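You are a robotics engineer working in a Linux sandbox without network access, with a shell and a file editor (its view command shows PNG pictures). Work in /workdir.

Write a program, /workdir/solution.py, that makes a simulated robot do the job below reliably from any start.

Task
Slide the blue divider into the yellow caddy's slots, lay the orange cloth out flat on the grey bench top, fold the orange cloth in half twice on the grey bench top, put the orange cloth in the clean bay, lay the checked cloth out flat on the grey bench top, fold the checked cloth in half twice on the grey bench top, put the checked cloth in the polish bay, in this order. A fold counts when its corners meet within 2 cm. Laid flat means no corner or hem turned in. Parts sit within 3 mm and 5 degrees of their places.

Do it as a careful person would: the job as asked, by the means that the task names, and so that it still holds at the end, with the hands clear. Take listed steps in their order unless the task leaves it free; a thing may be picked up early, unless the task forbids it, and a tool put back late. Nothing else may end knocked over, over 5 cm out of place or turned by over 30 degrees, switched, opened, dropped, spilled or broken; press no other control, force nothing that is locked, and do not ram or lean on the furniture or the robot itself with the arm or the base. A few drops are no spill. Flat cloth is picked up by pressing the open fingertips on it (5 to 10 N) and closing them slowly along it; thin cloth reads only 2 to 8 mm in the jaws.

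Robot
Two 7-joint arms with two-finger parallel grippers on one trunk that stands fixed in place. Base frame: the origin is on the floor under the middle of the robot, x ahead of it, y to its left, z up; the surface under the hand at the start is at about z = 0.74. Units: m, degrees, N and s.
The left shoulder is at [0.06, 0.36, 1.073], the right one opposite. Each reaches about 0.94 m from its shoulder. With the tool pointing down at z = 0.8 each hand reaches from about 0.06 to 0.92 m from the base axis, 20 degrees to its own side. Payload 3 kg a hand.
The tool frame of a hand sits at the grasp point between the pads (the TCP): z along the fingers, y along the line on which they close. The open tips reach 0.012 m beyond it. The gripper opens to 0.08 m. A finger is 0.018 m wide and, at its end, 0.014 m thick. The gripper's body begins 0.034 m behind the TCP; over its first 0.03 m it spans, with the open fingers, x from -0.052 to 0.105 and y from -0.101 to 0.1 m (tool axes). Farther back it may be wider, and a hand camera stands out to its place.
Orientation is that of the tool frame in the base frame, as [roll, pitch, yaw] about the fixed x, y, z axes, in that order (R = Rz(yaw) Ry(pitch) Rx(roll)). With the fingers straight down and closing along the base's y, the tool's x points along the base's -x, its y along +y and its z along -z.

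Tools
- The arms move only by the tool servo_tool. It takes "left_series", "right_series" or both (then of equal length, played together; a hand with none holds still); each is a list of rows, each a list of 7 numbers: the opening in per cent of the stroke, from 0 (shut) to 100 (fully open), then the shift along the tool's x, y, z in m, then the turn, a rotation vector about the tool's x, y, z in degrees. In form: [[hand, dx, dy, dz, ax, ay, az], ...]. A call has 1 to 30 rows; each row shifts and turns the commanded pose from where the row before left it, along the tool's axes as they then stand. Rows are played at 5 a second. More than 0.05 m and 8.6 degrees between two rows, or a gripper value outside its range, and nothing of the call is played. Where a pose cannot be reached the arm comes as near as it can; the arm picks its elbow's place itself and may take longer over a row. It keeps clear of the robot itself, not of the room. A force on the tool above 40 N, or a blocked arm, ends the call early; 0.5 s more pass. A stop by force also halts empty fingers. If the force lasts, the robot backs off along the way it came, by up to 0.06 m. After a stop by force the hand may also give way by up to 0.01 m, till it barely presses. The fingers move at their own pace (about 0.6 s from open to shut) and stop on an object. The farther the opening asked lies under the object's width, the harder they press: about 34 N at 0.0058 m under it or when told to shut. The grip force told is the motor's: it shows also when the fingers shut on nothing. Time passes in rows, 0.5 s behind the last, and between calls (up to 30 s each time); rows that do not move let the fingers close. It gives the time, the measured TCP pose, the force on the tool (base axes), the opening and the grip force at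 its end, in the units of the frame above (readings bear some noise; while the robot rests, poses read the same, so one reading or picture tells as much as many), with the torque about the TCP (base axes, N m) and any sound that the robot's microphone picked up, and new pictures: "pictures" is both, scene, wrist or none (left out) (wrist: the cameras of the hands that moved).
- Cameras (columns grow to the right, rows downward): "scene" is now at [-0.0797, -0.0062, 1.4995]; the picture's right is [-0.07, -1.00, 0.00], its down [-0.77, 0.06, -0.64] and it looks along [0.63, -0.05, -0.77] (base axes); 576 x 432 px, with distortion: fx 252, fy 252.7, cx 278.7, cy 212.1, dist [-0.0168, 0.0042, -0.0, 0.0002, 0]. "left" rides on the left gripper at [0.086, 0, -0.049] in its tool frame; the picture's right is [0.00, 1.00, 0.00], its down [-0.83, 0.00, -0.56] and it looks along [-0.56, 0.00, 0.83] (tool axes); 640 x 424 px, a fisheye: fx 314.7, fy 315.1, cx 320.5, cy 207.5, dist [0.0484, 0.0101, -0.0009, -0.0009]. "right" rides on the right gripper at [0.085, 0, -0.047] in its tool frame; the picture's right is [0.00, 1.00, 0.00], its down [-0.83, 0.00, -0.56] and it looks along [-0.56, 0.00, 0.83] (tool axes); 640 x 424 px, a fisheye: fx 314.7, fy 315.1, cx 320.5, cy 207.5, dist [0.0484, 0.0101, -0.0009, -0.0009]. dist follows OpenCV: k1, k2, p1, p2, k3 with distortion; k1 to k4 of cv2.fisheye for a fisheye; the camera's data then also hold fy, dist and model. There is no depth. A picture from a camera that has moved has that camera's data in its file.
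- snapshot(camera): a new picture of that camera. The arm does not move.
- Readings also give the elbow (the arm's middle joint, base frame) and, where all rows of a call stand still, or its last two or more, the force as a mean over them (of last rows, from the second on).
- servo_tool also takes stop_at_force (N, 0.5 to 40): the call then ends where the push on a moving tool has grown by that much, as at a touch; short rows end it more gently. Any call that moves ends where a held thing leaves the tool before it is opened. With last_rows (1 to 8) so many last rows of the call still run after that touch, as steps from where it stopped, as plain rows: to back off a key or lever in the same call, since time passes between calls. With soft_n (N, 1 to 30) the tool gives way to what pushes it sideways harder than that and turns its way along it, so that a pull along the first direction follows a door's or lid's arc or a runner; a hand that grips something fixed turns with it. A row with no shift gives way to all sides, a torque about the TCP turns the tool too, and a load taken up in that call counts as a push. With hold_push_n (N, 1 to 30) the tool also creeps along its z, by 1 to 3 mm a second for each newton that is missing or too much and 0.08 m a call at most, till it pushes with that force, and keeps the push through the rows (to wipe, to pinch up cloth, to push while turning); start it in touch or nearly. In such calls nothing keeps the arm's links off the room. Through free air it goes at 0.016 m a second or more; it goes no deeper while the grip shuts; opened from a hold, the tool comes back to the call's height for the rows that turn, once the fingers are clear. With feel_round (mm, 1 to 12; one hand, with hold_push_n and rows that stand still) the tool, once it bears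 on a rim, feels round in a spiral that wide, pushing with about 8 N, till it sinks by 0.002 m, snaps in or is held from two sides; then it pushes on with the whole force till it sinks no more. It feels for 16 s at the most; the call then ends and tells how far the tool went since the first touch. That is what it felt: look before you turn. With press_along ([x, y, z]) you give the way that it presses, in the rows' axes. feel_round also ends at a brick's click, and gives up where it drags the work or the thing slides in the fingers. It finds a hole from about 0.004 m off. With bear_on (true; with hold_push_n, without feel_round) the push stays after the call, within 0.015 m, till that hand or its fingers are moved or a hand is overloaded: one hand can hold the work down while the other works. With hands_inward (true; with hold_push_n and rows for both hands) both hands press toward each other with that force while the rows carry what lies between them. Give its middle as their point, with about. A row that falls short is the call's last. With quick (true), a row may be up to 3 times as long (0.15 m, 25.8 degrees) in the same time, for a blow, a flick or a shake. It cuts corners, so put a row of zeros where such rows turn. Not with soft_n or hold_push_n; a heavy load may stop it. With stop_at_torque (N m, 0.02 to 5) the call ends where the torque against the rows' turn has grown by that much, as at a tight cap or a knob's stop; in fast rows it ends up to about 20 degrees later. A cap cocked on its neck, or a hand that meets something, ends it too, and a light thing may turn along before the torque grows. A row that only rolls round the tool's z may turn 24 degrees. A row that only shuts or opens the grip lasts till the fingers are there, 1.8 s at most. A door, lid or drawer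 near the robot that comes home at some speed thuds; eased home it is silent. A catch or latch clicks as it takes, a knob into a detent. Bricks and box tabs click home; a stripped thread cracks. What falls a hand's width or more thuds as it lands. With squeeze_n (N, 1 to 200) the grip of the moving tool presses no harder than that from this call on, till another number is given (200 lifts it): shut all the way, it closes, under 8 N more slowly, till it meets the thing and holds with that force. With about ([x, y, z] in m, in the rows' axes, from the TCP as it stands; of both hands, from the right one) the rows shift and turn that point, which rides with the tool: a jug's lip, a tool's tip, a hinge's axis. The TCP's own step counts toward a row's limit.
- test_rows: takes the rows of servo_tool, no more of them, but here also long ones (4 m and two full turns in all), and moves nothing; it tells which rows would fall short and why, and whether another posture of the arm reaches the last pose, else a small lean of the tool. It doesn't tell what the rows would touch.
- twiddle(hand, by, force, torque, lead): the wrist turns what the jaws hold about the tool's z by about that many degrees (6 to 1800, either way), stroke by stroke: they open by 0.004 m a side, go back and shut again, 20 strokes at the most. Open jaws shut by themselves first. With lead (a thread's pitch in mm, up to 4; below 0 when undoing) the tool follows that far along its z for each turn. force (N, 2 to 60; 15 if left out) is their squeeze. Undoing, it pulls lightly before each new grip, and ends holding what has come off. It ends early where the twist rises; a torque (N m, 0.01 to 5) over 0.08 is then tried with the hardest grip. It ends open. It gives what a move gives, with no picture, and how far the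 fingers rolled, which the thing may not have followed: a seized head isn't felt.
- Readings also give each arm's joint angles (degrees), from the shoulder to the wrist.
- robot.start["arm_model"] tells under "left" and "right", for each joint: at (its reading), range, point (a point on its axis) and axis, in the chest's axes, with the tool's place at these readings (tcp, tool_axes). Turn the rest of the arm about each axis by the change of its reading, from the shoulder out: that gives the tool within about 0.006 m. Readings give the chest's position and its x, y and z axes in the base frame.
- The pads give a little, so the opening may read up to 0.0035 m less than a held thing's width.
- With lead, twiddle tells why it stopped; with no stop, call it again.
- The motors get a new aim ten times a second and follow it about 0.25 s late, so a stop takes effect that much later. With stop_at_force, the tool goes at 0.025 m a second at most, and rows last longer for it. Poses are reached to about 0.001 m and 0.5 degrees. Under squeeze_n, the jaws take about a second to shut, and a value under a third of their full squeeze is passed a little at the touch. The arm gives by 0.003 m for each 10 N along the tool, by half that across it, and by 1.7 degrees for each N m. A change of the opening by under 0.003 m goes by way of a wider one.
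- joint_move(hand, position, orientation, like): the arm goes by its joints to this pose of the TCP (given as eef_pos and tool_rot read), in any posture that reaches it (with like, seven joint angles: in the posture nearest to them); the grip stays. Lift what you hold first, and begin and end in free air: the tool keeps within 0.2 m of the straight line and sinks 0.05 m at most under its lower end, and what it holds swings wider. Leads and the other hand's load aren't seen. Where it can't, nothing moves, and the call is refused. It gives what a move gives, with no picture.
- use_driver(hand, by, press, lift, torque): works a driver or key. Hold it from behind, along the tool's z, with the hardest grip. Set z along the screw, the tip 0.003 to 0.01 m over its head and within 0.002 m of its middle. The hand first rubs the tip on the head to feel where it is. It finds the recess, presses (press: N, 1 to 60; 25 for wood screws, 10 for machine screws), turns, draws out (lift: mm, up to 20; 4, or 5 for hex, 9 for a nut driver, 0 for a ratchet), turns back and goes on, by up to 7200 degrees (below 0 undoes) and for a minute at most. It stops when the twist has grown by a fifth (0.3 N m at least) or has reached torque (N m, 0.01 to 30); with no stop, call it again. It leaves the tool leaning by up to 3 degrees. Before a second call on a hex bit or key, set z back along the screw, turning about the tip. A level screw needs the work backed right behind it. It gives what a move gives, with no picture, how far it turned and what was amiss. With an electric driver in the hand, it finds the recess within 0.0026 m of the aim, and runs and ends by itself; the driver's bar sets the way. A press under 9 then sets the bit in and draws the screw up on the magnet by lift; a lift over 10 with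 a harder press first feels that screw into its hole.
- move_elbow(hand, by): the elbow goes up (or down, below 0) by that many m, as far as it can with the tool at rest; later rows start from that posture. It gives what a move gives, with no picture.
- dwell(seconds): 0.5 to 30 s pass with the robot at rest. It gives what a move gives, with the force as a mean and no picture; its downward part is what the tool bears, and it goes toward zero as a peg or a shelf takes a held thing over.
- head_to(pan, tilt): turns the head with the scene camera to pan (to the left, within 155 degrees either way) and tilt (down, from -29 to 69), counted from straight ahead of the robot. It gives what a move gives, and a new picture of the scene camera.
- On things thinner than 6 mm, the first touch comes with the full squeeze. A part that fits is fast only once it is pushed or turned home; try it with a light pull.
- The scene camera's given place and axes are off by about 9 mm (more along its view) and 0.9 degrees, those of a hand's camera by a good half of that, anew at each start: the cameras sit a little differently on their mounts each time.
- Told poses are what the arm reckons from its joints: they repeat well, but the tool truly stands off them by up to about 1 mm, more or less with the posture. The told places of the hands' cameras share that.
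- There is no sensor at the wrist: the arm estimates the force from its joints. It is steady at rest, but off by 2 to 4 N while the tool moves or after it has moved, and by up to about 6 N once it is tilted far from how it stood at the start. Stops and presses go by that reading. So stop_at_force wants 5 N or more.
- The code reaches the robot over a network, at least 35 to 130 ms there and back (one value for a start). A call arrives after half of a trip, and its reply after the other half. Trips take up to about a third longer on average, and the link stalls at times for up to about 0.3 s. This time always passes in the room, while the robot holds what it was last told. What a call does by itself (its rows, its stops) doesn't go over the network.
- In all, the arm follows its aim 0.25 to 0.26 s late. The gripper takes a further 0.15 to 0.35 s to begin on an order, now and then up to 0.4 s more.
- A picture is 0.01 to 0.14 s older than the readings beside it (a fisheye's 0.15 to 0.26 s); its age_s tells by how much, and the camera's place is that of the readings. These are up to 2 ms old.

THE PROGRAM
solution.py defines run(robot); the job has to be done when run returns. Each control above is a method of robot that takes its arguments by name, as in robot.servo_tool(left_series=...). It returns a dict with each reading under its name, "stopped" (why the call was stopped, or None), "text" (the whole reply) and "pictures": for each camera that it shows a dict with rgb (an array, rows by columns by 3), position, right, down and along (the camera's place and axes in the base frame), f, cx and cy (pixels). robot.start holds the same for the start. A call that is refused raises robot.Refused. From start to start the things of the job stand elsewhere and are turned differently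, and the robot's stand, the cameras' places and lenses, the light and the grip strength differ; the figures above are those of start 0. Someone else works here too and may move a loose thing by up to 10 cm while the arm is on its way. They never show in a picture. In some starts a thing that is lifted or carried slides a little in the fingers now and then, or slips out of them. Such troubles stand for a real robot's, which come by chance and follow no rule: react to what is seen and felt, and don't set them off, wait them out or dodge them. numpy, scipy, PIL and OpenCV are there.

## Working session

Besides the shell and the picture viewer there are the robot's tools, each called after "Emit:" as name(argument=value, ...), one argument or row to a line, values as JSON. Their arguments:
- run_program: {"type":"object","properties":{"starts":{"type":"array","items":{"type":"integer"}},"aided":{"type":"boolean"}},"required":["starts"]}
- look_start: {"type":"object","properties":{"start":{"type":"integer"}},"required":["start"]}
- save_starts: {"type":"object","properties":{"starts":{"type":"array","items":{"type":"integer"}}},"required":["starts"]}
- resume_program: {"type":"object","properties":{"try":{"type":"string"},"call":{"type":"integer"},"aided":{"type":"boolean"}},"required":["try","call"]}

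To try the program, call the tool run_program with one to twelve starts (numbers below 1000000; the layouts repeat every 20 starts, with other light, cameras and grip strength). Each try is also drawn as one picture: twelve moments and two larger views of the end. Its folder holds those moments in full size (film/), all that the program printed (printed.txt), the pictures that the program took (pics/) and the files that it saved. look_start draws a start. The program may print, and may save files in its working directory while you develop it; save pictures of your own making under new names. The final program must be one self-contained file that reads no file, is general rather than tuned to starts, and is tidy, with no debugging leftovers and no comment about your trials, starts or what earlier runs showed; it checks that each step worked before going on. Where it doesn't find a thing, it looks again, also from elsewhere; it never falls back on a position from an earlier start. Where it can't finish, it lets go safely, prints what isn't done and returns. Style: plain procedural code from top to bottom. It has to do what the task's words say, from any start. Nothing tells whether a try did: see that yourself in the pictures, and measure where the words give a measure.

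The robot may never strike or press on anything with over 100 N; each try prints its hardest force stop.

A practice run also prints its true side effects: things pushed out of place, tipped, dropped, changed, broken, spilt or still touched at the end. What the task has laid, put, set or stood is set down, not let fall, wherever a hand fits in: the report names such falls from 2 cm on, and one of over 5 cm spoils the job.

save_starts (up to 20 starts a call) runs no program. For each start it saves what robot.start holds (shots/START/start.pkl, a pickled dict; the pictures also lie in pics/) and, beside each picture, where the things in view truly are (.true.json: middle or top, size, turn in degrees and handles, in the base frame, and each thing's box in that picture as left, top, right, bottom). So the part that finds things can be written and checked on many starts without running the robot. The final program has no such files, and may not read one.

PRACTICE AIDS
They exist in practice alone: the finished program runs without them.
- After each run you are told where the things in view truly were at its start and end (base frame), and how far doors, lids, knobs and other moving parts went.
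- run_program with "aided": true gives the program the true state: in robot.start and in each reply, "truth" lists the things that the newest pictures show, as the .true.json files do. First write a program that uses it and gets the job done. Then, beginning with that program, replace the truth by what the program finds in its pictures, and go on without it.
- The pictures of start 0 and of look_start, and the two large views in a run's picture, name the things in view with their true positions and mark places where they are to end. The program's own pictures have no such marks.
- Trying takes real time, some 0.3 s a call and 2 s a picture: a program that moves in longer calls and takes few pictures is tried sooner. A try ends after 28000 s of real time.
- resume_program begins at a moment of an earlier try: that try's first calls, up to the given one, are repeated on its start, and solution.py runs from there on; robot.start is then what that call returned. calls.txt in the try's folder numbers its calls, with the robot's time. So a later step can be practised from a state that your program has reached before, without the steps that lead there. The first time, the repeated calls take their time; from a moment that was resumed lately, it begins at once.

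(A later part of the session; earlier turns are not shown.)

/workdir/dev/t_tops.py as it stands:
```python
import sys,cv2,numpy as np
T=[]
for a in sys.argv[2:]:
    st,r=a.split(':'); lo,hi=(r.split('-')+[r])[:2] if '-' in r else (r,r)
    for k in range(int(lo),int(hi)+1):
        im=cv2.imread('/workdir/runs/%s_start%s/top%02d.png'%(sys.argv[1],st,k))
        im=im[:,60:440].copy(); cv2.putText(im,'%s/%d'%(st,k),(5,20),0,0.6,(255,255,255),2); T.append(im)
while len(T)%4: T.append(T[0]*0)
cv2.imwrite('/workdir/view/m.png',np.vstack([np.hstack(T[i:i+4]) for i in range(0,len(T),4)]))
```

Emit:
run_program(
  starts=[212,213,214,215,216,217,218,219,220,221,222,223],
  aided=true,
)

```text
start 212: the program ran to its end; ended at 315 s after 141 calls; force stops 0; side effects: none; picture: runs/070_start212/film.png
truly, at the start (base frame, m): blue divider middle [0.516, 0.373, 0.78], turned -112.0 degrees; orange cloth middle [0.462, -0.321, 0.758], its own corners [[0.439, -0.339, 0.741], [0.4, -0.256, 0.741], [0.488, -0.233, 0.741], [0.535, -0.401, 0.741]], 30% lying open; grey bench top top [0.695, 0.245, 0.74], turned 90.0 degrees; clean bay top [0.62, 0.2, 0.744], turned -180.0 degrees; checked cloth middle [0.688, -0.305, 0.757], its own corners [[0.744, -0.353, 0.744], [0.733, -0.242, 0.743], [0.68, -0.193, 0.744], [0.653, -0.366, 0.745]], 27% lying open; polish bay top [0.43, 0.2, 0.744], turned -180.0 degrees; yellow wiper caddy middle [0.525, 0.2, 0.767], turned -180.0 degrees; divider rest middle [0.516, 0.373, 0.751], turned -112.0 degrees
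truly, at the end (base frame, m): blue divider middle [0.516, 0.373, 0.78], turned -112.0 degrees; orange cloth middle [0.478, -0.47, 0.751], its own corners [[0.426, -0.432, 0.741], [0.397, -0.397, 0.752], [0.495, -0.37, 0.748], [0.575, -0.572, 0.741]], 37% lying open; grey bench top top [0.695, 0.245, 0.74], turned 90.0 degrees; clean bay top [0.62, 0.2, 0.744], turned -180.0 degrees; checked cloth middle [0.425, 0.189, 0.748], its own corners [[0.356, 0.25, 0.745], [0.352, 0.251, 0.745], [0.351, 0.247, 0.748], [0.355, 0.241, 0.745]], 27% lying open; polish bay top [0.43, 0.2, 0.744], turned -180.0 degrees; yellow wiper caddy middle [0.525, 0.2, 0.767], turned -180.0 degrees; divider rest middle [0.516, 0.373, 0.751], turned -112.0 degrees
end

start 213: the program ran to its end; ended at 396 s after 170 calls; force stops 0; side effects: none; picture: runs/070_start213/film.png
truly, at the start (base frame, m): blue divider middle [0.593, 0.392, 0.78], turned -91.0 degrees; orange cloth middle [0.512, -0.271, 0.758], its own corners [[0.489, -0.289, 0.741], [0.45, -0.206, 0.741], [0.538, -0.183, 0.741], [0.585, -0.351, 0.741]], 30% lying open; grey bench top top [0.745, 0.295, 0.74], turned 90.0 degrees; clean bay top [0.67, 0.25, 0.744], turned -180.0 degrees; checked cloth middle [0.738, -0.255, 0.757], its own corners [[0.794, -0.303, 0.744], [0.783, -0.192, 0.743], [0.73, -0.143, 0.744], [0.703, -0.316, 0.745]], 27% lying open; polish bay top [0.48, 0.25, 0.744], turned -180.0 degrees; yellow wiper caddy middle [0.575, 0.25, 0.767], turned -180.0 degrees; divider rest middle [0.593, 0.392, 0.751], turned -91.0 degrees
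truly, at the end (base frame, m): blue divider middle [0.593, 0.389, 0.78], turned -91.0 degrees; orange cloth middle [0.482, -0.423, 0.753], its own corners [[0.461, -0.433, 0.741], [0.408, -0.356, 0.743], [0.496, -0.314, 0.75], [0.582, -0.515, 0.741]], 35% lying open; grey bench top top [0.745, 0.295, 0.74], turned 90.0 degrees; clean bay top [0.67, 0.25, 0.744], turned -180.0 degrees; checked cloth middle [0.474, 0.246, 0.749], its own corners [[0.409, 0.307, 0.745], [0.408, 0.301, 0.745], [0.399, 0.306, 0.751], [0.403, 0.307, 0.749]], 27% lying open; polish bay top [0.48, 0.25, 0.744], turned -180.0 degrees; yellow wiper caddy middle [0.575, 0.25, 0.767], turned -180.0 degrees; divider rest middle [0.593, 0.392, 0.751], turned -91.0 degrees
end

start 214: the program ran to its end; ended at 311 s after 135 calls; force stops 0; side effects: none; picture: runs/070_start214/film.png
truly, at the start (base frame, m): blue divider middle [0.442, 0.423, 0.78], turned -106.0 degrees; orange cloth middle [0.412, -0.271, 0.758], its own corners [[0.388, -0.289, 0.741], [0.35, -0.206, 0.741], [0.438, -0.183, 0.741], [0.485, -0.351, 0.741]], 30% lying open; grey bench top top [0.645, 0.295, 0.74], turned 90.0 degrees; clean bay top [0.57, 0.25, 0.744], turned 180.0 degrees; checked cloth middle [0.638, -0.256, 0.757], its own corners [[0.694, -0.304, 0.744], [0.683, -0.193, 0.743], [0.63, -0.143, 0.744], [0.603, -0.317, 0.745]], 27% lying open; polish bay top [0.38, 0.25, 0.744], turned 180.0 degrees; yellow wiper caddy middle [0.475, 0.25, 0.767], turned 180.0 degrees; divider rest middle [0.442, 0.423, 0.751], turned -106.0 degrees
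truly, at the end (base frame, m): blue divider middle [0.442, 0.423, 0.78], turned -106.0 degrees; orange cloth middle [0.476, -0.418, 0.751], its own corners [[0.417, -0.389, 0.741], [0.381, -0.36, 0.754], [0.494, -0.307, 0.746], [0.593, -0.483, 0.741]], 35% lying open; grey bench top top [0.645, 0.295, 0.74], turned 90.0 degrees; clean bay top [0.57, 0.25, 0.744], turned -180.0 degrees; checked cloth middle [0.372, 0.25, 0.749], its own corners [[0.305, 0.311, 0.745], [0.304, 0.305, 0.745], [0.304, 0.314, 0.75], [0.301, 0.315, 0.748]], 26% lying open; polish bay top [0.38, 0.25, 0.744], turned -180.0 degrees; yellow wiper caddy middle [0.475, 0.25, 0.767], turned -180.0 degrees; divider rest middle [0.442, 0.423, 0.751], turned -106.0 degrees; oil can middle [0.955, -0.43, 0.833], turned -110.0 degrees; hex key set middle [0.995, -0.24, 0.754], turned 102.0 degrees
end

start 215: the program ran to its end; ended at 504 s after 224 calls; force stops 0; side effects: none; picture: runs/070_start215/film.png
truly, at the start (base frame, m): blue divider middle [0.597, 0.384, 0.78], turned -73.0 degrees; orange cloth middle [0.512, -0.321, 0.758], its own corners [[0.488, -0.339, 0.741], [0.45, -0.256, 0.741], [0.538, -0.233, 0.741], [0.585, -0.401, 0.741]], 30% lying open; grey bench top top [0.745, 0.245, 0.74], turned 90.0 degrees; clean bay top [0.67, 0.2, 0.744], turned 180.0 degrees; checked cloth middle [0.738, -0.306, 0.757], its own corners [[0.794, -0.354, 0.744], [0.783, -0.243, 0.743], [0.73, -0.193, 0.744], [0.703, -0.367, 0.745]], 27% lying open; polish bay top [0.48, 0.2, 0.744], turned 180.0 degrees; yellow wiper caddy middle [0.575, 0.2, 0.767], turned 180.0 degrees; divider rest middle [0.597, 0.384, 0.751], turned -73.0 degrees
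truly, at the end (base frame, m): blue divider middle [0.597, 0.384, 0.78], turned -73.0 degrees; orange cloth middle [0.484, -0.471, 0.753], its own corners [[0.462, -0.481, 0.741], [0.413, -0.403, 0.743], [0.497, -0.364, 0.749], [0.587, -0.555, 0.741]], 34% lying open; grey bench top top [0.745, 0.245, 0.74], turned 90.0 degrees; clean bay top [0.67, 0.2, 0.744], turned 180.0 degrees; checked cloth middle [0.6, -0.125, 0.744], its own corners [[0.467, -0.066, 0.741], [0.454, -0.14, 0.741], [0.629, -0.064, 0.758], [0.693, -0.05, 0.752]], 45% lying open; polish bay top [0.48, 0.2, 0.744], turned 180.0 degrees; yellow wiper caddy middle [0.575, 0.2, 0.767], turned 180.0 degrees; hex key set middle [1.095, -0.29, 0.754], turned 102.0 degrees
end

start 216: the program ran to its end; ended at 427 s after 182 calls; force stops 1, the hardest at 40 N; side effects: none; picture: runs/070_start216/film.png
truly, at the start (base frame, m): blue divider middle [0.541, 0.399, 0.78], turned -104.0 degrees; orange cloth middle [0.462, -0.321, 0.758], its own corners [[0.439, -0.339, 0.741], [0.4, -0.256, 0.741], [0.488, -0.233, 0.741], [0.535, -0.401, 0.741]], 30% lying open; grey bench top top [0.695, 0.245, 0.74], turned 90.0 degrees; clean bay top [0.62, 0.2, 0.744], turned -180.0 degrees; checked cloth middle [0.688, -0.305, 0.757], its own corners [[0.744, -0.353, 0.744], [0.733, -0.242, 0.743], [0.68, -0.193, 0.744], [0.653, -0.366, 0.745]], 27% lying open; polish bay top [0.43, 0.2, 0.744], turned -180.0 degrees; yellow wiper caddy middle [0.525, 0.2, 0.767], turned -180.0 degrees; divider rest middle [0.541, 0.399, 0.751], turned -104.0 degrees
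truly, at the end (base frame, m): blue divider middle [0.541, 0.399, 0.78], turned -104.0 degrees; orange cloth middle [0.478, -0.47, 0.752], its own corners [[0.426, -0.444, 0.741], [0.394, -0.403, 0.746], [0.495, -0.367, 0.748], [0.577, -0.561, 0.742]], 37% lying open; grey bench top top [0.695, 0.245, 0.74], turned 90.0 degrees; clean bay top [0.62, 0.2, 0.744], turned -180.0 degrees; checked cloth middle [0.42, 0.186, 0.748], its own corners [[0.349, 0.229, 0.745], [0.345, 0.239, 0.749], [0.343, 0.243, 0.746], [0.346, 0.241, 0.745]], 26% lying open; polish bay top [0.43, 0.2, 0.744], turned -180.0 degrees; yellow wiper caddy middle [0.525, 0.2, 0.767], turned -180.0 degrees; divider rest middle [0.541, 0.399, 0.751], turned -104.0 degrees
end

start 217: the program ran to its end; ended at 285 s after 126 calls; force stops 1, the hardest at 40 N; side effects: none; picture: runs/070_start217/film.png
truly, at the start (base frame, m): blue divider middle [0.472, 0.364, 0.78], turned -81.0 degrees; orange cloth middle [0.462, -0.321, 0.758], its own corners [[0.438, -0.339, 0.741], [0.4, -0.256, 0.741], [0.488, -0.233, 0.741], [0.535, -0.401, 0.741]], 30% lying open; grey bench top top [0.695, 0.245, 0.74], turned 90.0 degrees; clean bay top [0.62, 0.2, 0.744], turned 180.0 degrees; checked cloth middle [0.688, -0.306, 0.757], its own corners [[0.744, -0.354, 0.744], [0.733, -0.243, 0.743], [0.68, -0.193, 0.744], [0.653, -0.367, 0.745]], 27% lying open; polish bay top [0.43, 0.2, 0.744], turned 180.0 degrees; yellow wiper caddy middle [0.525, 0.2, 0.767], turned 180.0 degrees; divider rest middle [0.472, 0.364, 0.751], turned -81.0 degrees
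truly, at the end (base frame, m): blue divider middle [0.472, 0.361, 0.78], turned -81.0 degrees; orange cloth middle [0.478, -0.471, 0.751], its own corners [[0.426, -0.425, 0.741], [0.379, -0.418, 0.748], [0.497, -0.359, 0.747], [0.592, -0.548, 0.742]], 36% lying open; grey bench top top [0.695, 0.245, 0.74], turned 90.0 degrees; clean bay top [0.62, 0.2, 0.744], turned -180.0 degrees; checked cloth middle [0.425, 0.192, 0.748], its own corners [[0.361, 0.256, 0.747], [0.348, 0.253, 0.745], [0.346, 0.248, 0.748], [0.358, 0.249, 0.745]], 27% lying open; polish bay top [0.43, 0.2, 0.744], turned -180.0 degrees; yellow wiper caddy middle [0.525, 0.2, 0.767], turned -180.0 degrees; divider rest middle [0.472, 0.364, 0.751], turned -81.0 degrees
end

start 218: the program ran to its end; ended at 315 s after 133 calls; force stops 0; side effects: none; picture: runs/070_start218/film.png
truly, at the start (base frame, m): blue divider middle [0.47, 0.441, 0.78], turned -116.0 degrees; orange cloth middle [0.462, -0.271, 0.758], its own corners [[0.438, -0.289, 0.741], [0.4, -0.206, 0.741], [0.488, -0.183, 0.741], [0.535, -0.351, 0.741]], 30% lying open; grey bench top top [0.695, 0.295, 0.74], turned 90.0 degrees; clean bay top [0.62, 0.25, 0.744], turned 180.0 degrees; checked cloth middle [0.688, -0.256, 0.757], its own corners [[0.744, -0.304, 0.744], [0.733, -0.193, 0.743], [0.68, -0.143, 0.744], [0.653, -0.317, 0.745]], 27% lying open; polish bay top [0.43, 0.25, 0.744], turned 180.0 degrees; yellow wiper caddy middle [0.525, 0.25, 0.767], turned 180.0 degrees; divider rest middle [0.47, 0.441, 0.751], turned -116.0 degrees
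truly, at the end (base frame, m): blue divider middle [0.47, 0.441, 0.78], turned -116.0 degrees; orange cloth middle [0.48, -0.42, 0.751], its own corners [[0.427, -0.395, 0.741], [0.393, -0.356, 0.747], [0.498, -0.309, 0.748], [0.58, -0.508, 0.742]], 37% lying open; grey bench top top [0.695, 0.295, 0.74], turned 90.0 degrees; clean bay top [0.62, 0.25, 0.744], turned -180.0 degrees; checked cloth middle [0.421, 0.246, 0.748], its own corners [[0.349, 0.305, 0.746], [0.349, 0.297, 0.745], [0.346, 0.304, 0.75], [0.348, 0.306, 0.748]], 26% lying open; polish bay top [0.43, 0.25, 0.744], turned -180.0 degrees; yellow wiper caddy middle [0.525, 0.25, 0.767], turned -180.0 degrees; divider rest middle [0.47, 0.441, 0.751], turned -116.0 degrees
end

start 219: the program ran to its end; ended at 422 s after 179 calls; force stops 0; side effects: none; picture: runs/070_start219/film.png
truly, at the start (base frame, m): blue divider middle [0.572, 0.443, 0.78], turned -109.0 degrees; orange cloth middle [0.512, -0.271, 0.758], its own corners [[0.489, -0.289, 0.741], [0.45, -0.206, 0.741], [0.538, -0.183, 0.741], [0.585, -0.351, 0.741]], 30% lying open; grey bench top top [0.745, 0.295, 0.74], turned 90.0 degrees; clean bay top [0.67, 0.25, 0.744], turned -180.0 degrees; checked cloth middle [0.738, -0.255, 0.757], its own corners [[0.794, -0.303, 0.744], [0.783, -0.192, 0.743], [0.73, -0.143, 0.744], [0.703, -0.316, 0.745]], 27% lying open; polish bay top [0.48, 0.25, 0.744], turned -180.0 degrees; yellow wiper caddy middle [0.575, 0.25, 0.767], turned -180.0 degrees; divider rest middle [0.572, 0.443, 0.751], turned -109.0 degrees
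truly, at the end (base frame, m): blue divider middle [0.572, 0.443, 0.78], turned -109.0 degrees; orange cloth middle [0.481, -0.418, 0.753], its own corners [[0.436, -0.38, 0.741], [0.4, -0.35, 0.753], [0.496, -0.316, 0.748], [0.596, -0.496, 0.742]], 34% lying open; grey bench top top [0.745, 0.295, 0.74], turned 90.0 degrees; clean bay top [0.67, 0.25, 0.744], turned -180.0 degrees; checked cloth middle [0.472, 0.244, 0.748], its own corners [[0.402, 0.302, 0.747], [0.403, 0.297, 0.745], [0.398, 0.3, 0.75], [0.398, 0.305, 0.749]], 27% lying open; polish bay top [0.48, 0.25, 0.744], turned -180.0 degrees; yellow wiper caddy middle [0.575, 0.25, 0.767], turned -180.0 degrees; divider rest middle [0.572, 0.443, 0.751], turned -109.0 degrees
end

start 220: the program ran to its end; ended at 486 s after 187 calls; force stops 0; side effects: none; picture: runs/070_start220/film.png
truly, at the start (base frame, m): blue divider middle [0.489, 0.42, 0.78], turned -70.0 degrees; orange cloth middle [0.412, -0.271, 0.758], its own corners [[0.388, -0.289, 0.741], [0.35, -0.206, 0.741], [0.438, -0.183, 0.741], [0.485, -0.351, 0.741]], 30% lying open; grey bench top top [0.645, 0.295, 0.74], turned 90.0 degrees; clean bay top [0.57, 0.25, 0.744], turned 180.0 degrees; checked cloth middle [0.638, -0.256, 0.757], its own corners [[0.694, -0.304, 0.744], [0.683, -0.193, 0.743], [0.63, -0.143, 0.744], [0.603, -0.317, 0.745]], 27% lying open; polish bay top [0.38, 0.25, 0.744], turned 180.0 degrees; yellow wiper caddy middle [0.475, 0.25, 0.767], turned 180.0 degrees; divider rest middle [0.489, 0.42, 0.751], turned -70.0 degrees
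truly, at the end (base frame, m): blue divider middle [0.489, 0.42, 0.78], turned -70.0 degrees; orange cloth middle [0.474, -0.421, 0.751], its own corners [[0.415, -0.391, 0.741], [0.38, -0.361, 0.751], [0.496, -0.319, 0.75], [0.592, -0.488, 0.741]], 34% lying open; grey bench top top [0.645, 0.295, 0.74], turned 90.0 degrees; clean bay top [0.57, 0.25, 0.744], turned 180.0 degrees; checked cloth middle [0.43, -0.178, 0.754], its own corners [[0.499, -0.228, 0.754], [0.408, -0.01, 0.76], [0.456, -0.152, 0.741], [0.402, -0.353, 0.752]], 40% lying open; polish bay top [0.38, 0.25, 0.744], turned 180.0 degrees; yellow wiper caddy middle [0.475, 0.25, 0.767], turned 180.0 degrees
end

start 221: the program ran to its end; ended at 286 s after 128 calls; force stops 0; side effects: none; picture: runs/070_start221/film.png
truly, at the start (base frame, m): blue divider middle [0.526, 0.439, 0.78], turned -90.0 degrees; orange cloth middle [0.512, -0.271, 0.758], its own corners [[0.489, -0.289, 0.741], [0.45, -0.206, 0.741], [0.538, -0.183, 0.741], [0.585, -0.351, 0.741]], 30% lying open; grey bench top top [0.745, 0.295, 0.74], turned 90.0 degrees; clean bay top [0.67, 0.25, 0.744], turned -180.0 degrees; checked cloth middle [0.738, -0.255, 0.757], its own corners [[0.794, -0.303, 0.744], [0.783, -0.192, 0.743], [0.73, -0.143, 0.744], [0.703, -0.316, 0.745]], 27% lying open; polish bay top [0.48, 0.25, 0.744], turned -180.0 degrees; yellow wiper caddy middle [0.575, 0.25, 0.767], turned -180.0 degrees; divider rest middle [0.526, 0.439, 0.751], turned -90.0 degrees
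truly, at the end (base frame, m): blue divider middle [0.526, 0.439, 0.78], turned -90.0 degrees; orange cloth middle [0.481, -0.422, 0.753], its own corners [[0.444, -0.414, 0.741], [0.409, -0.353, 0.743], [0.494, -0.314, 0.746], [0.579, -0.513, 0.743]], 35% lying open; grey bench top top [0.745, 0.295, 0.74], turned 90.0 degrees; clean bay top [0.67, 0.25, 0.744], turned -180.0 degrees; checked cloth middle [0.472, 0.238, 0.748], its own corners [[0.402, 0.288, 0.745], [0.399, 0.296, 0.751], [0.397, 0.3, 0.749], [0.405, 0.298, 0.746]], 26% lying open; polish bay top [0.48, 0.25, 0.744], turned -180.0 degrees; yellow wiper caddy middle [0.575, 0.25, 0.767], turned -180.0 degrees; divider rest middle [0.526, 0.439, 0.751], turned -90.0 degrees
end

start 222: the program ran to its end; ended at 473 s after 193 calls; force stops 0; side effects: none; picture: runs/070_start222/film.png
truly, at the start (base frame, m): blue divider middle [0.589, 0.407, 0.78], turned -92.0 degrees; orange cloth middle [0.512, -0.271, 0.758], its own corners [[0.489, -0.289, 0.741], [0.45, -0.206, 0.741], [0.538, -0.183, 0.741], [0.585, -0.351, 0.741]], 30% lying open; grey bench top top [0.745, 0.295, 0.74], turned 90.0 degrees; clean bay top [0.67, 0.25, 0.744], turned -180.0 degrees; checked cloth middle [0.738, -0.255, 0.757], its own corners [[0.794, -0.303, 0.744], [0.783, -0.192, 0.743], [0.73, -0.143, 0.744], [0.703, -0.316, 0.745]], 27% lying open; polish bay top [0.48, 0.25, 0.744], turned -180.0 degrees; yellow wiper caddy middle [0.575, 0.25, 0.767], turned -180.0 degrees; divider rest middle [0.589, 0.407, 0.751], turned -92.0 degrees
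truly, at the end (base frame, m): blue divider middle [0.589, 0.407, 0.78], turned -92.0 degrees; orange cloth middle [0.482, -0.418, 0.752], its own corners [[0.439, -0.384, 0.741], [0.408, -0.344, 0.752], [0.495, -0.317, 0.748], [0.584, -0.512, 0.742]], 36% lying open; grey bench top top [0.745, 0.295, 0.74], turned 90.0 degrees; clean bay top [0.67, 0.25, 0.744], turned -180.0 degrees; checked cloth middle [0.555, -0.137, 0.741], its own corners [[0.683, -0.284, 0.741], [0.414, -0.264, 0.741], [0.427, 0.007, 0.742], [0.701, -0.009, 0.741]], 100% lying open; polish bay top [0.48, 0.25, 0.744], turned -180.0 degrees; yellow wiper caddy middle [0.575, 0.25, 0.767], turned -180.0 degrees; oil can middle [1.055, -0.429, 0.833], turned -110.0 degrees; hex key set middle [1.095, -0.24, 0.754], turned 102.0 degrees; divider rest middle [0.589, 0.407, 0.751], turned -92.0 degrees
end

start 223: the program ran to its end; ended at 352 s after 155 calls; force stops 0; side effects: none; picture: runs/070_start223/film.png
truly, at the start (base frame, m): blue divider middle [0.602, 0.448, 0.78], turned -110.0 degrees; orange cloth middle [0.512, -0.271, 0.758], its own corners [[0.489, -0.289, 0.741], [0.45, -0.206, 0.741], [0.538, -0.183, 0.741], [0.585, -0.351, 0.741]], 30% lying open; grey bench top top [0.745, 0.295, 0.74], turned 90.0 degrees; clean bay top [0.67, 0.25, 0.744], turned -180.0 degrees; checked cloth middle [0.738, -0.255, 0.757], its own corners [[0.794, -0.303, 0.744], [0.783, -0.192, 0.743], [0.73, -0.143, 0.744], [0.703, -0.316, 0.745]], 27% lying open; polish bay top [0.48, 0.25, 0.744], turned -180.0 degrees; yellow wiper caddy middle [0.575, 0.25, 0.767], turned -180.0 degrees; divider rest middle [0.602, 0.448, 0.751], turned -110.0 degrees
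truly, at the end (base frame, m): blue divider middle [0.602, 0.448, 0.78], turned -110.0 degrees; orange cloth middle [0.482, -0.416, 0.752], its own corners [[0.445, -0.357, 0.741], [0.404, -0.347, 0.748], [0.496, -0.313, 0.748], [0.589, -0.501, 0.741]], 34% lying open; grey bench top top [0.745, 0.295, 0.74], turned 90.0 degrees; clean bay top [0.67, 0.25, 0.744], turned -180.0 degrees; checked cloth middle [0.475, 0.239, 0.748], its own corners [[0.407, 0.289, 0.745], [0.405, 0.3, 0.746], [0.4, 0.301, 0.748], [0.397, 0.289, 0.749]], 27% lying open; polish bay top [0.48, 0.25, 0.744], turned -180.0 degrees; yellow wiper caddy middle [0.575, 0.25, 0.767], turned -180.0 degrees; divider rest middle [0.602, 0.448, 0.751], turned -110.0 degrees
end
```

```bash
cd /workdir; cp -r src dev/src_070; python3 dev/t_line.py 070
```

```text
212 VV 4:.30V 5:.31P[2/2] 6:.63P[2/2] 7:.76[2/2]H2 8:.81S 9:.98 <F1[2/2] 10:ok5> <F2~[3.4]d[4.1] 11:ok7>[3.6][3.6] STOWED10 ##CHECKED 315## t=315 

213 VV 4:.31V 5:.31P[2.7/2] 6:.60 7:.60 8:.59P[2/3.7] 9:.58 10:.58P^[2/2] 11:.86^[2/2]H2 12:.78S 13:.97 <F1[2/2] 14:ok3> <F2[3.5]d[4.3] 15:ok11>[3.0][3.7] STOWED12 ##CHECKED 396## t=396 

214 VV 4:.29V 5:.32P[3.6/3.9] 6:.57P[2.6/2] 7:.88^[2/2]H2 8:.80S 9:.97 <F1[3.2/3.1] 10:ok5> <F2[4.9]d[4.3] 11:ok7>[3.4][4.3] STOWED11 ##CHECKED 311## t=311 

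215 VV 4:.30V 5:.32P[2.6/0] 6:.32P[2.6/2] 7:.55 8:.56P[2/2.6] 9:.78[2/9]H2 10:.74S 11:.93^[2/2]H0 12:.67S 13:.98[2/2.6]H0 14:.73S 15:.98[2/2]H0 16:.66S 17:.98 <F1[2/2.6] 18:ok19> <F2[3.2]d[3.8]R 19:ok19>[3.2]d[4.5] 20:BAD25> U.26[2/3.8] t=502 

216 VV 4:.28V 5:.30P[2/2] 6:.64P[2.6/2] 7:.66 8:.66[2/9]H2 9:.74^^[2.9/2.6]H0 10:.79 11:.83 12:.83*[2/2]H2 13:.75S 14:.99 <F1[2/2] 15:ok2> <F2~[4.1]d[4.3] 16:ok8>[3.6][3.4] STOWED15 ##CHECKED 427## t=427 

217 VV 4:.29V 5:.39P[2/2] 6:.87*[2/2]H2 7:.81S 8:.98 <F1[2/2] 9:ok5> <F2~[3.7]d[4.0] 10:ok9>[3.4][4.0] STOWED17 ##CHECKED 285## t=285 

218 VV 4:.29V 5:.31P^[2.8/2.8] 6:.54P[2/2] 7:.88[2.8/2]H2 8:.83S 9:.98 <F1[2/2] 10:ok4> <F2[4.6]d[4.2] 11:ok9>[3.8][4.2] STOWED10 ##CHECKED 315## t=315 

219 VV 4:.30V 5:.31P[8/7] 6:.47P[2/7] 7:.56P[2.8/10] 8:.89[4.7/8]H2 9:.76S 10:.97[2/2]H0 11:.65S 12:.98 <F1[2/2] 13:ok6> <F2[6]d[4.7]R 14:ok6>[6]d[4.7] 15:ok11>[6][4.3] STOWED10 ##CHECKED 422## t=422 

220 VV 4:.28V 5:.35P[2/2.6]^~! 6:.28P[7/4.8] 7:.53P[0/2] 8:.52P[5.0/4.0]^~! 9:.28P[3.6/5.0] 10:.43P[2/0] 11:.42P[2/0] 12:.43D[6] 13:.35P[8/2] 14:.49P[4.2/4.2] 15:.43P[2.8/2]~! 16:.35P[3.6/3.4]^~! 17:.33P[6/2]^~!^~^~ t=482 

221 VV 4:.29V 5:.32P[2.6/2] 6:.77[2.6/9]H2 7:.76S 8:.96 <F1[2/2] 9:ok6> <F2[3.5]d[3.8] 10:ok8>[3.5][4.1] STOWED14 ##CHECKED 286## t=286 

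222 VV 4:.30V 5:.33P[3.6/6] 6:.57 7:.57P[6/10] 8:.59P[2/4.8] 9:.68 10:.69[2/11]H0 11:.85^[2/2]H2 12:.80S 13:.96 14:.95[2/2]H0 15:.69S 16:.98 <F1[4.2/3.6]R U.96 18:.96[7/4.5]H0 19:.76S 20:.99[2/3.9]H0 21:.71S t=472 

223 VV 4:.31V 5:.32P[2.7/3.1] 6:.52P[2/2.7] 7:.86[2/2]H2 8:.78S 9:.95[2/2.7]H0 10:.72S 11:.98 <F1[2/2] 12:ok11> <F2[3.7]d[4.1] 13:ok22>[3.7][3.4] STOWED14 ##CHECKED 352## t=352 
```

```bash
cd /workdir && grep -v "^    seen\|^touch" runs/070_start220/log.txt | cut -c1-260 | sed -n 12,90p
```

```text
   straighten right [-7.0, 10.4, 19.6, 98.0, -27.7, 79.2, -70.4]
look04 #36 t=65(159) elb 0.22 [23, 10, -14, 98, -22, 77, -74]
state checked share 0.28 stalled 0 open 0.29
shove [ 0.756 -0.416] [ 0.57  -0.125]
slid #39 t=77(195) | R [0.5698, -0.1247, 0.7559] F[1.2, -1.6, 4.1] w60.0 elb 0.33 [41, 36, -15, 122, 21, 24, 11]
look05 #42 t=82(206) elb 0.28 [45, 14, -10, 91, -17, 90, -52]
state checked share 0.35 stalled 0 open 0.37
score 3.32
pair [ 0.641 -0.094] [ 0.6   -0.278] off true [4. 4.]
pinch #45 t=93(232) | L [0.6319, -0.109, 0.7549] F[-1.5, 0.6, 4.0] w2.2 | R [0.6074, -0.2599, 0.7535] F[0.7, 1.5, 5.2] w2.6 elb 0.26 [21, 35, -9, 123, 15, 23, -81]
taut 0.226 #48 t=101(263) | L [0.5789, -0.0078, 1.0237] F[-0.2, -2.5, -0.1] w2.2 | R [0.5788, -0.2315, 1.0217] F[-0.1, 3.7, 0.3] w2.6 elb 0.20 [24, 1, -10, 125, 1, 54, -77]
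   STOP call 49 stopped in row 12 (right hand): the arm was blocked (forearm on something outside); the commanded pose is now the measured one
   SHORT [[0.021, 0.001, 0.207, 0.4, 0.9, 2.5], [0.02, 0.003, 0.204, 0.8, 0.1, 2.5]] stopped in row 12 (right hand): the arm was blocked (forearm on something outside); the commanded pose is now the measured one
out #49 t=105(278) | L [0.1761, -0.0056, 1.0039] F[-1.1, -2.9, 1.9] w2.2 | R [0.1753, -0.225, 1.0011] F[0.9, 2.7, 1.2] w2.6 elb 0.12 [27, -40, 0, 166, 19, 93, -68]
SET DOWN #49 t=105(278) | L [0.1761, -0.0056, 1.0039] F[-1.1, -2.9, 1.9] w2.2 | R [0.1753, -0.225, 1.0011] F[0.9, 2.7, 1.2] w2.6 elb 0.12 [27, -40, 0, 166, 19, 93, -68]
look06 #54 t=115(306) elb 0.27 [28, 17, 10, 87, -22, 92, -49]
state checked share 0.28 stalled 0 open 0.28
score 2.58
pair [0.405 0.008] [ 0.375 -0.214] off true [33. 69.]
pinch #57 t=130(353) | L [0.4334, -0.0018, 0.7559] F[-1.1, 1.6, 11.8] w7.0 | R [0.4106, -0.2048, 0.7551] F[1.0, 0.0, 9.8] w4.8 elb 0.25 [21, 21, 1, 156, -9, 3, -53]
taut 0.238 #60 t=136(382) | L [0.5791, -0.0057, 1.023] F[-1.9, -0.7, 0.1] w5.2 | R [0.5803, -0.2429, 1.0223] F[-0.1, 2.4, -0.9] w4.2 elb 0.20 [0, 1, 13, 125, 0, 54, -77]
out #61 t=140(405) | L [0.1552, -0.0044, 0.7976] F[-0.6, 0.5, 2.6] w5.2 | R [0.1553, -0.2375, 0.7969] F[1.7, -0.4, 1.7] w4.2 elb 0.22 [-6, 5, 37, 172, 27, 47, -84]
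laid #62 t=145(434) | L [0.6905, -0.0051, 0.7621] F[-2.4, 0.6, 1.1] w5.2 | R [0.69, -0.2408, 0.7633] F[-1.0, 0.7, 0.1] w4.2 elb 0.19 [-1, 44, 12, 104, -15, 34, -70]
look07 #66 t=150(450) elb 0.26 [20, 17, 20, 88, -24, 92, -48]
state checked share 0.53 stalled 1 open 0.54
score 4.13
pair [0.62  0.007] [ 0.556 -0.244] off true [6. 5.]
   straighten right [20.0, 17.1, 19.4, 87.5, -24.1, 92.4, -48.0]
pinch #71 t=163(481) | L [0.6423, -0.0143, 0.7555] F[-0.2, 0.1, 7.7] w0.0 | R [0.5841, -0.2314, 0.7537] F[-1.1, 2.4, 6.7] w2.2 elb 0.27 [23, 34, -8, 126, 13, 20, -71]
look08 #75 t=168(494) elb 0.31 [43, 27, -14, 72, -14, 93, -60]
state checked share 0.52 stalled 0 open 0.54
score 4.84
pair [ 0.734 -0.011] [ 0.727 -0.259] off true [13. 16.]
pinch #78 t=184(533) | L [0.7051, -0.0206, 0.7555] F[-2.1, -0.2, 8.3] w5.0 | R [0.7015, -0.253, 0.7547] F[-1.7, -0.4, 7.6] w4.0 elb 0.25 [16, 46, -7, 101, 8, 34, -85]
taut 0.262 #81 t=190(554) | L [0.5803, -0.008, 1.0225] F[-0.4, -2.5, 1.0] w2.4 | R [0.5798, -0.2673, 1.0213] F[-1.0, 4.2, 1.0] w2.8 elb 0.20 [18, 0, -8, 127, 0, 53, -80]
   STOP call 82 stopped in row 13 (right hand): the arm was blocked; the commanded pose is now the measured one
   SHORT [[0.01, 0.001, 0.205, 0.2, 0.0, 1.9], [0.011, 0.001, 0.205, 0.1, 0.0, 1.5]] stopped in row 13 (right hand): the arm was blocked; the commanded pose is now the measured one
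out #82 t=193(566) | L [0.1658, -0.006, 1.0022] F[0.1, -2.6, 1.5] w2.4 | R [0.1668, -0.2643, 1.0025] F[0.6, 1.1, 1.6] w2.8 elb 0.11 [23, -45, -3, 169, 13, 97, -71]
SET DOWN #82 t=193(566) | L [0.1658, -0.006, 1.0022] F[0.1, -2.6, 1.5] w2.4 | R [0.1668, -0.2643, 1.0025] F[0.6, 1.1, 1.6] w2.8 elb 0.11 [23, -45, -3, 169, 13, 97, -71]
look09 #87 t=204(598) elb 0.27 [29, 15, 8, 90, -21, 91, -51]
state checked share 0.28 stalled 1 open 0.29
score 4.54
pair [0.451 0.014] [ 0.498 -0.241] off true [21. 57.]
pinch #90 t=218(654) | L [0.4287, -0.0052, 0.7556] F[-1.0, -1.8, 10.9] w3.6 | R [0.4698, -0.2391, 0.7569] F[3.5, 1.7, 11.7] w5.0 elb 0.23 [15, 23, 1, 148, -3, 9, -81]
taut 0.250 #93 t=224(681) | L [0.5781, -0.0075, 1.0222] F[-1.2, -1.3, 0.9] w3.6 | R [0.581, -0.2555, 1.022] F[-0.5, 4.3, -0.4] w4.8 elb 0.20 [3, 0, 9, 126, 0, 54, -79]
out #94 t=228(704) | L [0.1563, -0.0045, 0.7971] F[-2.1, -0.3, 0.6] w3.6 | R [0.1557, -0.2507, 0.7967] F[0.3, 0.6, 2.3] w4.4 elb 0.19 [-36, 7, 61, 174, 18, 45, -80]
laid #95 t=233(731) | L [0.6893, -0.0055, 0.7644] F[-3.1, -0.3, 2.3] w3.6 | R [0.69, -0.2518, 0.7614] F[-1.8, 3.0, 2.4] w4.2 elb 0.15 [-13, 47, 24, 103, -29, 37, -62]
   straighten right [-16.9, 36.3, 28.7, 106.2, -24.3, 43.6, -65.0]
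look10 #101 t=242(752) elb 0.28 [32, 15, 4, 89, -20, 91, -51]
state checked share 0.43 stalled 2 open 0.45
score 6.91
pair [0.575 0.001] [ 0.6   -0.267] off true [2. 3.]
pinch #104 t=254(786) | L [0.6058, -0.0104, 0.754] F[-1.0, 1.3, 6.0] w2.4 | R [0.6302, -0.2487, 0.7562] F[1.0, -1.7, 11.9] w0.0 elb 0.23 [9, 37, 2, 118, -2, 24, -83]
look11 #108 t=259(800) elb 0.30 [30, 27, 4, 72, -22, 95, -56]
state checked share 0.42 stalled 3 open 0.44
score 5.32
pair [0.575 0.003] [ 0.599 -0.265] off true [3. 5.]
pinch #111 t=270(830) | L [0.6035, -0.0118, 0.7538] F[-0.7, 0.5, 6.7] w2.4 | R [0.6289, -0.2463, 0.7563] F[0.9, 1.5, 10.8] w0.0 elb 0.22 [8, 37, 3, 119, -4, 24, -82]
look12 #115 t=276(843) elb 0.30 [30, 27, 4, 72, -22, 95, -55]
state checked share 0.43 stalled 4 open 0.45
score 4.89
draw [ 0.66 -0.01] 77
pinch #118 t=291(882) | R [0.6622, -0.01, 0.7546] F[0.3, 1.9, 6.8] w6.0 elb 0.32 [25, 52, 6, 89, -7, 40, -43]
look13 #125 t=305(928) elb 0.26 [29, 10, 7, 96, -20, 88, -51]
state checked share 0.35 stalled 0 open 0.35
score 2.73
pair [0.57  0.005] [ 0.522 -0.24 ] off true [35.  4.]
pinch #128 t=320(968) | L [0.5898, -0.0081, 0.7562] F[-2.6, 1.7, 8.0] w8.4 | R [0.5475, -0.2188, 0.7547] F[0.9, 0.1, 10.0] w2.4 elb 0.24 [16, 30, 0, 134, -2, 16, -61]
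taut 0.263 #131 t=327(992) | L [0.5807, -0.0073, 1.0226] F[-0.8, -2.0, -0.3] w4.6 | R [0.5799, -0.2679, 1.0205] F[-1.4, 5.1, -0.2] w2.2 elb 0.20 [5, 0, 5, 127, 0, 53, -80]
out #132 t=332(1014) | L [0.1562, -0.0034, 0.7967] F[-0.2, -2.4, 1.0] w4.6 | R [0.1546, -0.2627, 0.7994] F[-0.3, 2.7, 0.4] w2.2 elb 0.28 [-75, -10, 108, 173, 39, 54, -97]
laid #133 t=338(1039) | L [0.6899, -0.0054, 0.7638] F[-1.8, 0.5, 2.6] w4.0 | R [0.6894, -0.2625, 0.7598] F[-1.4, 2.8, 2.5] w2.2 elb 0.38 [-129, -58, 134, 101, 56, 48, -114]
   straighten right [-123.3, -49.5, 125.3, 104.2, 49.7, 54.3, -110.9]
look14 #139 t=349(1058) elb 0.27 [31, 14, 5, 90, -20, 90, -51]
state checked share 0.49 stalled 0 open 0.5
score 3.96
pair [ 0.621 -0.005] [ 0.529 -0.183] off true [4. 2.]
pinch #142 t=364(1098) | L [0.6458, -0.0216, 0.7561] F[-1.6, 0.9, 7.7] w4.2 | R [0.5565, -0.1738, 0.7537] F[1.1, 1.3, 7.5] w4.2 elb 0.27 [20, 32, 0, 129, 0, 19, -39]
taut 0.236 #145 t=371(1127) | L [0.5792, -0.0084, 1.0235] F[0.3, -1.7, 0.6] w2.6 | R [0.5802, -0.2407, 1.021] F[-0.4, 4.0, 1.1] w4.2 elb 0.20 [9, 1, 4, 125, 0, 54, -77]
out #146 t=375(1146) | L [0.1558, -0.0043, 0.7974] F[-1.4, -2.2, 1.4] w2.4 | R [0.1548, -0.2366, 0.7983] F[-0.4, 1.1, 1.4] w4.2 elb 0.22 [-2, 4, 34, 172, 28, 48, -84]
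```

```bash
cd /workdir && python3 dev/t_tops.py 070 220:5-17 && echo ok
```

```text
ok
```

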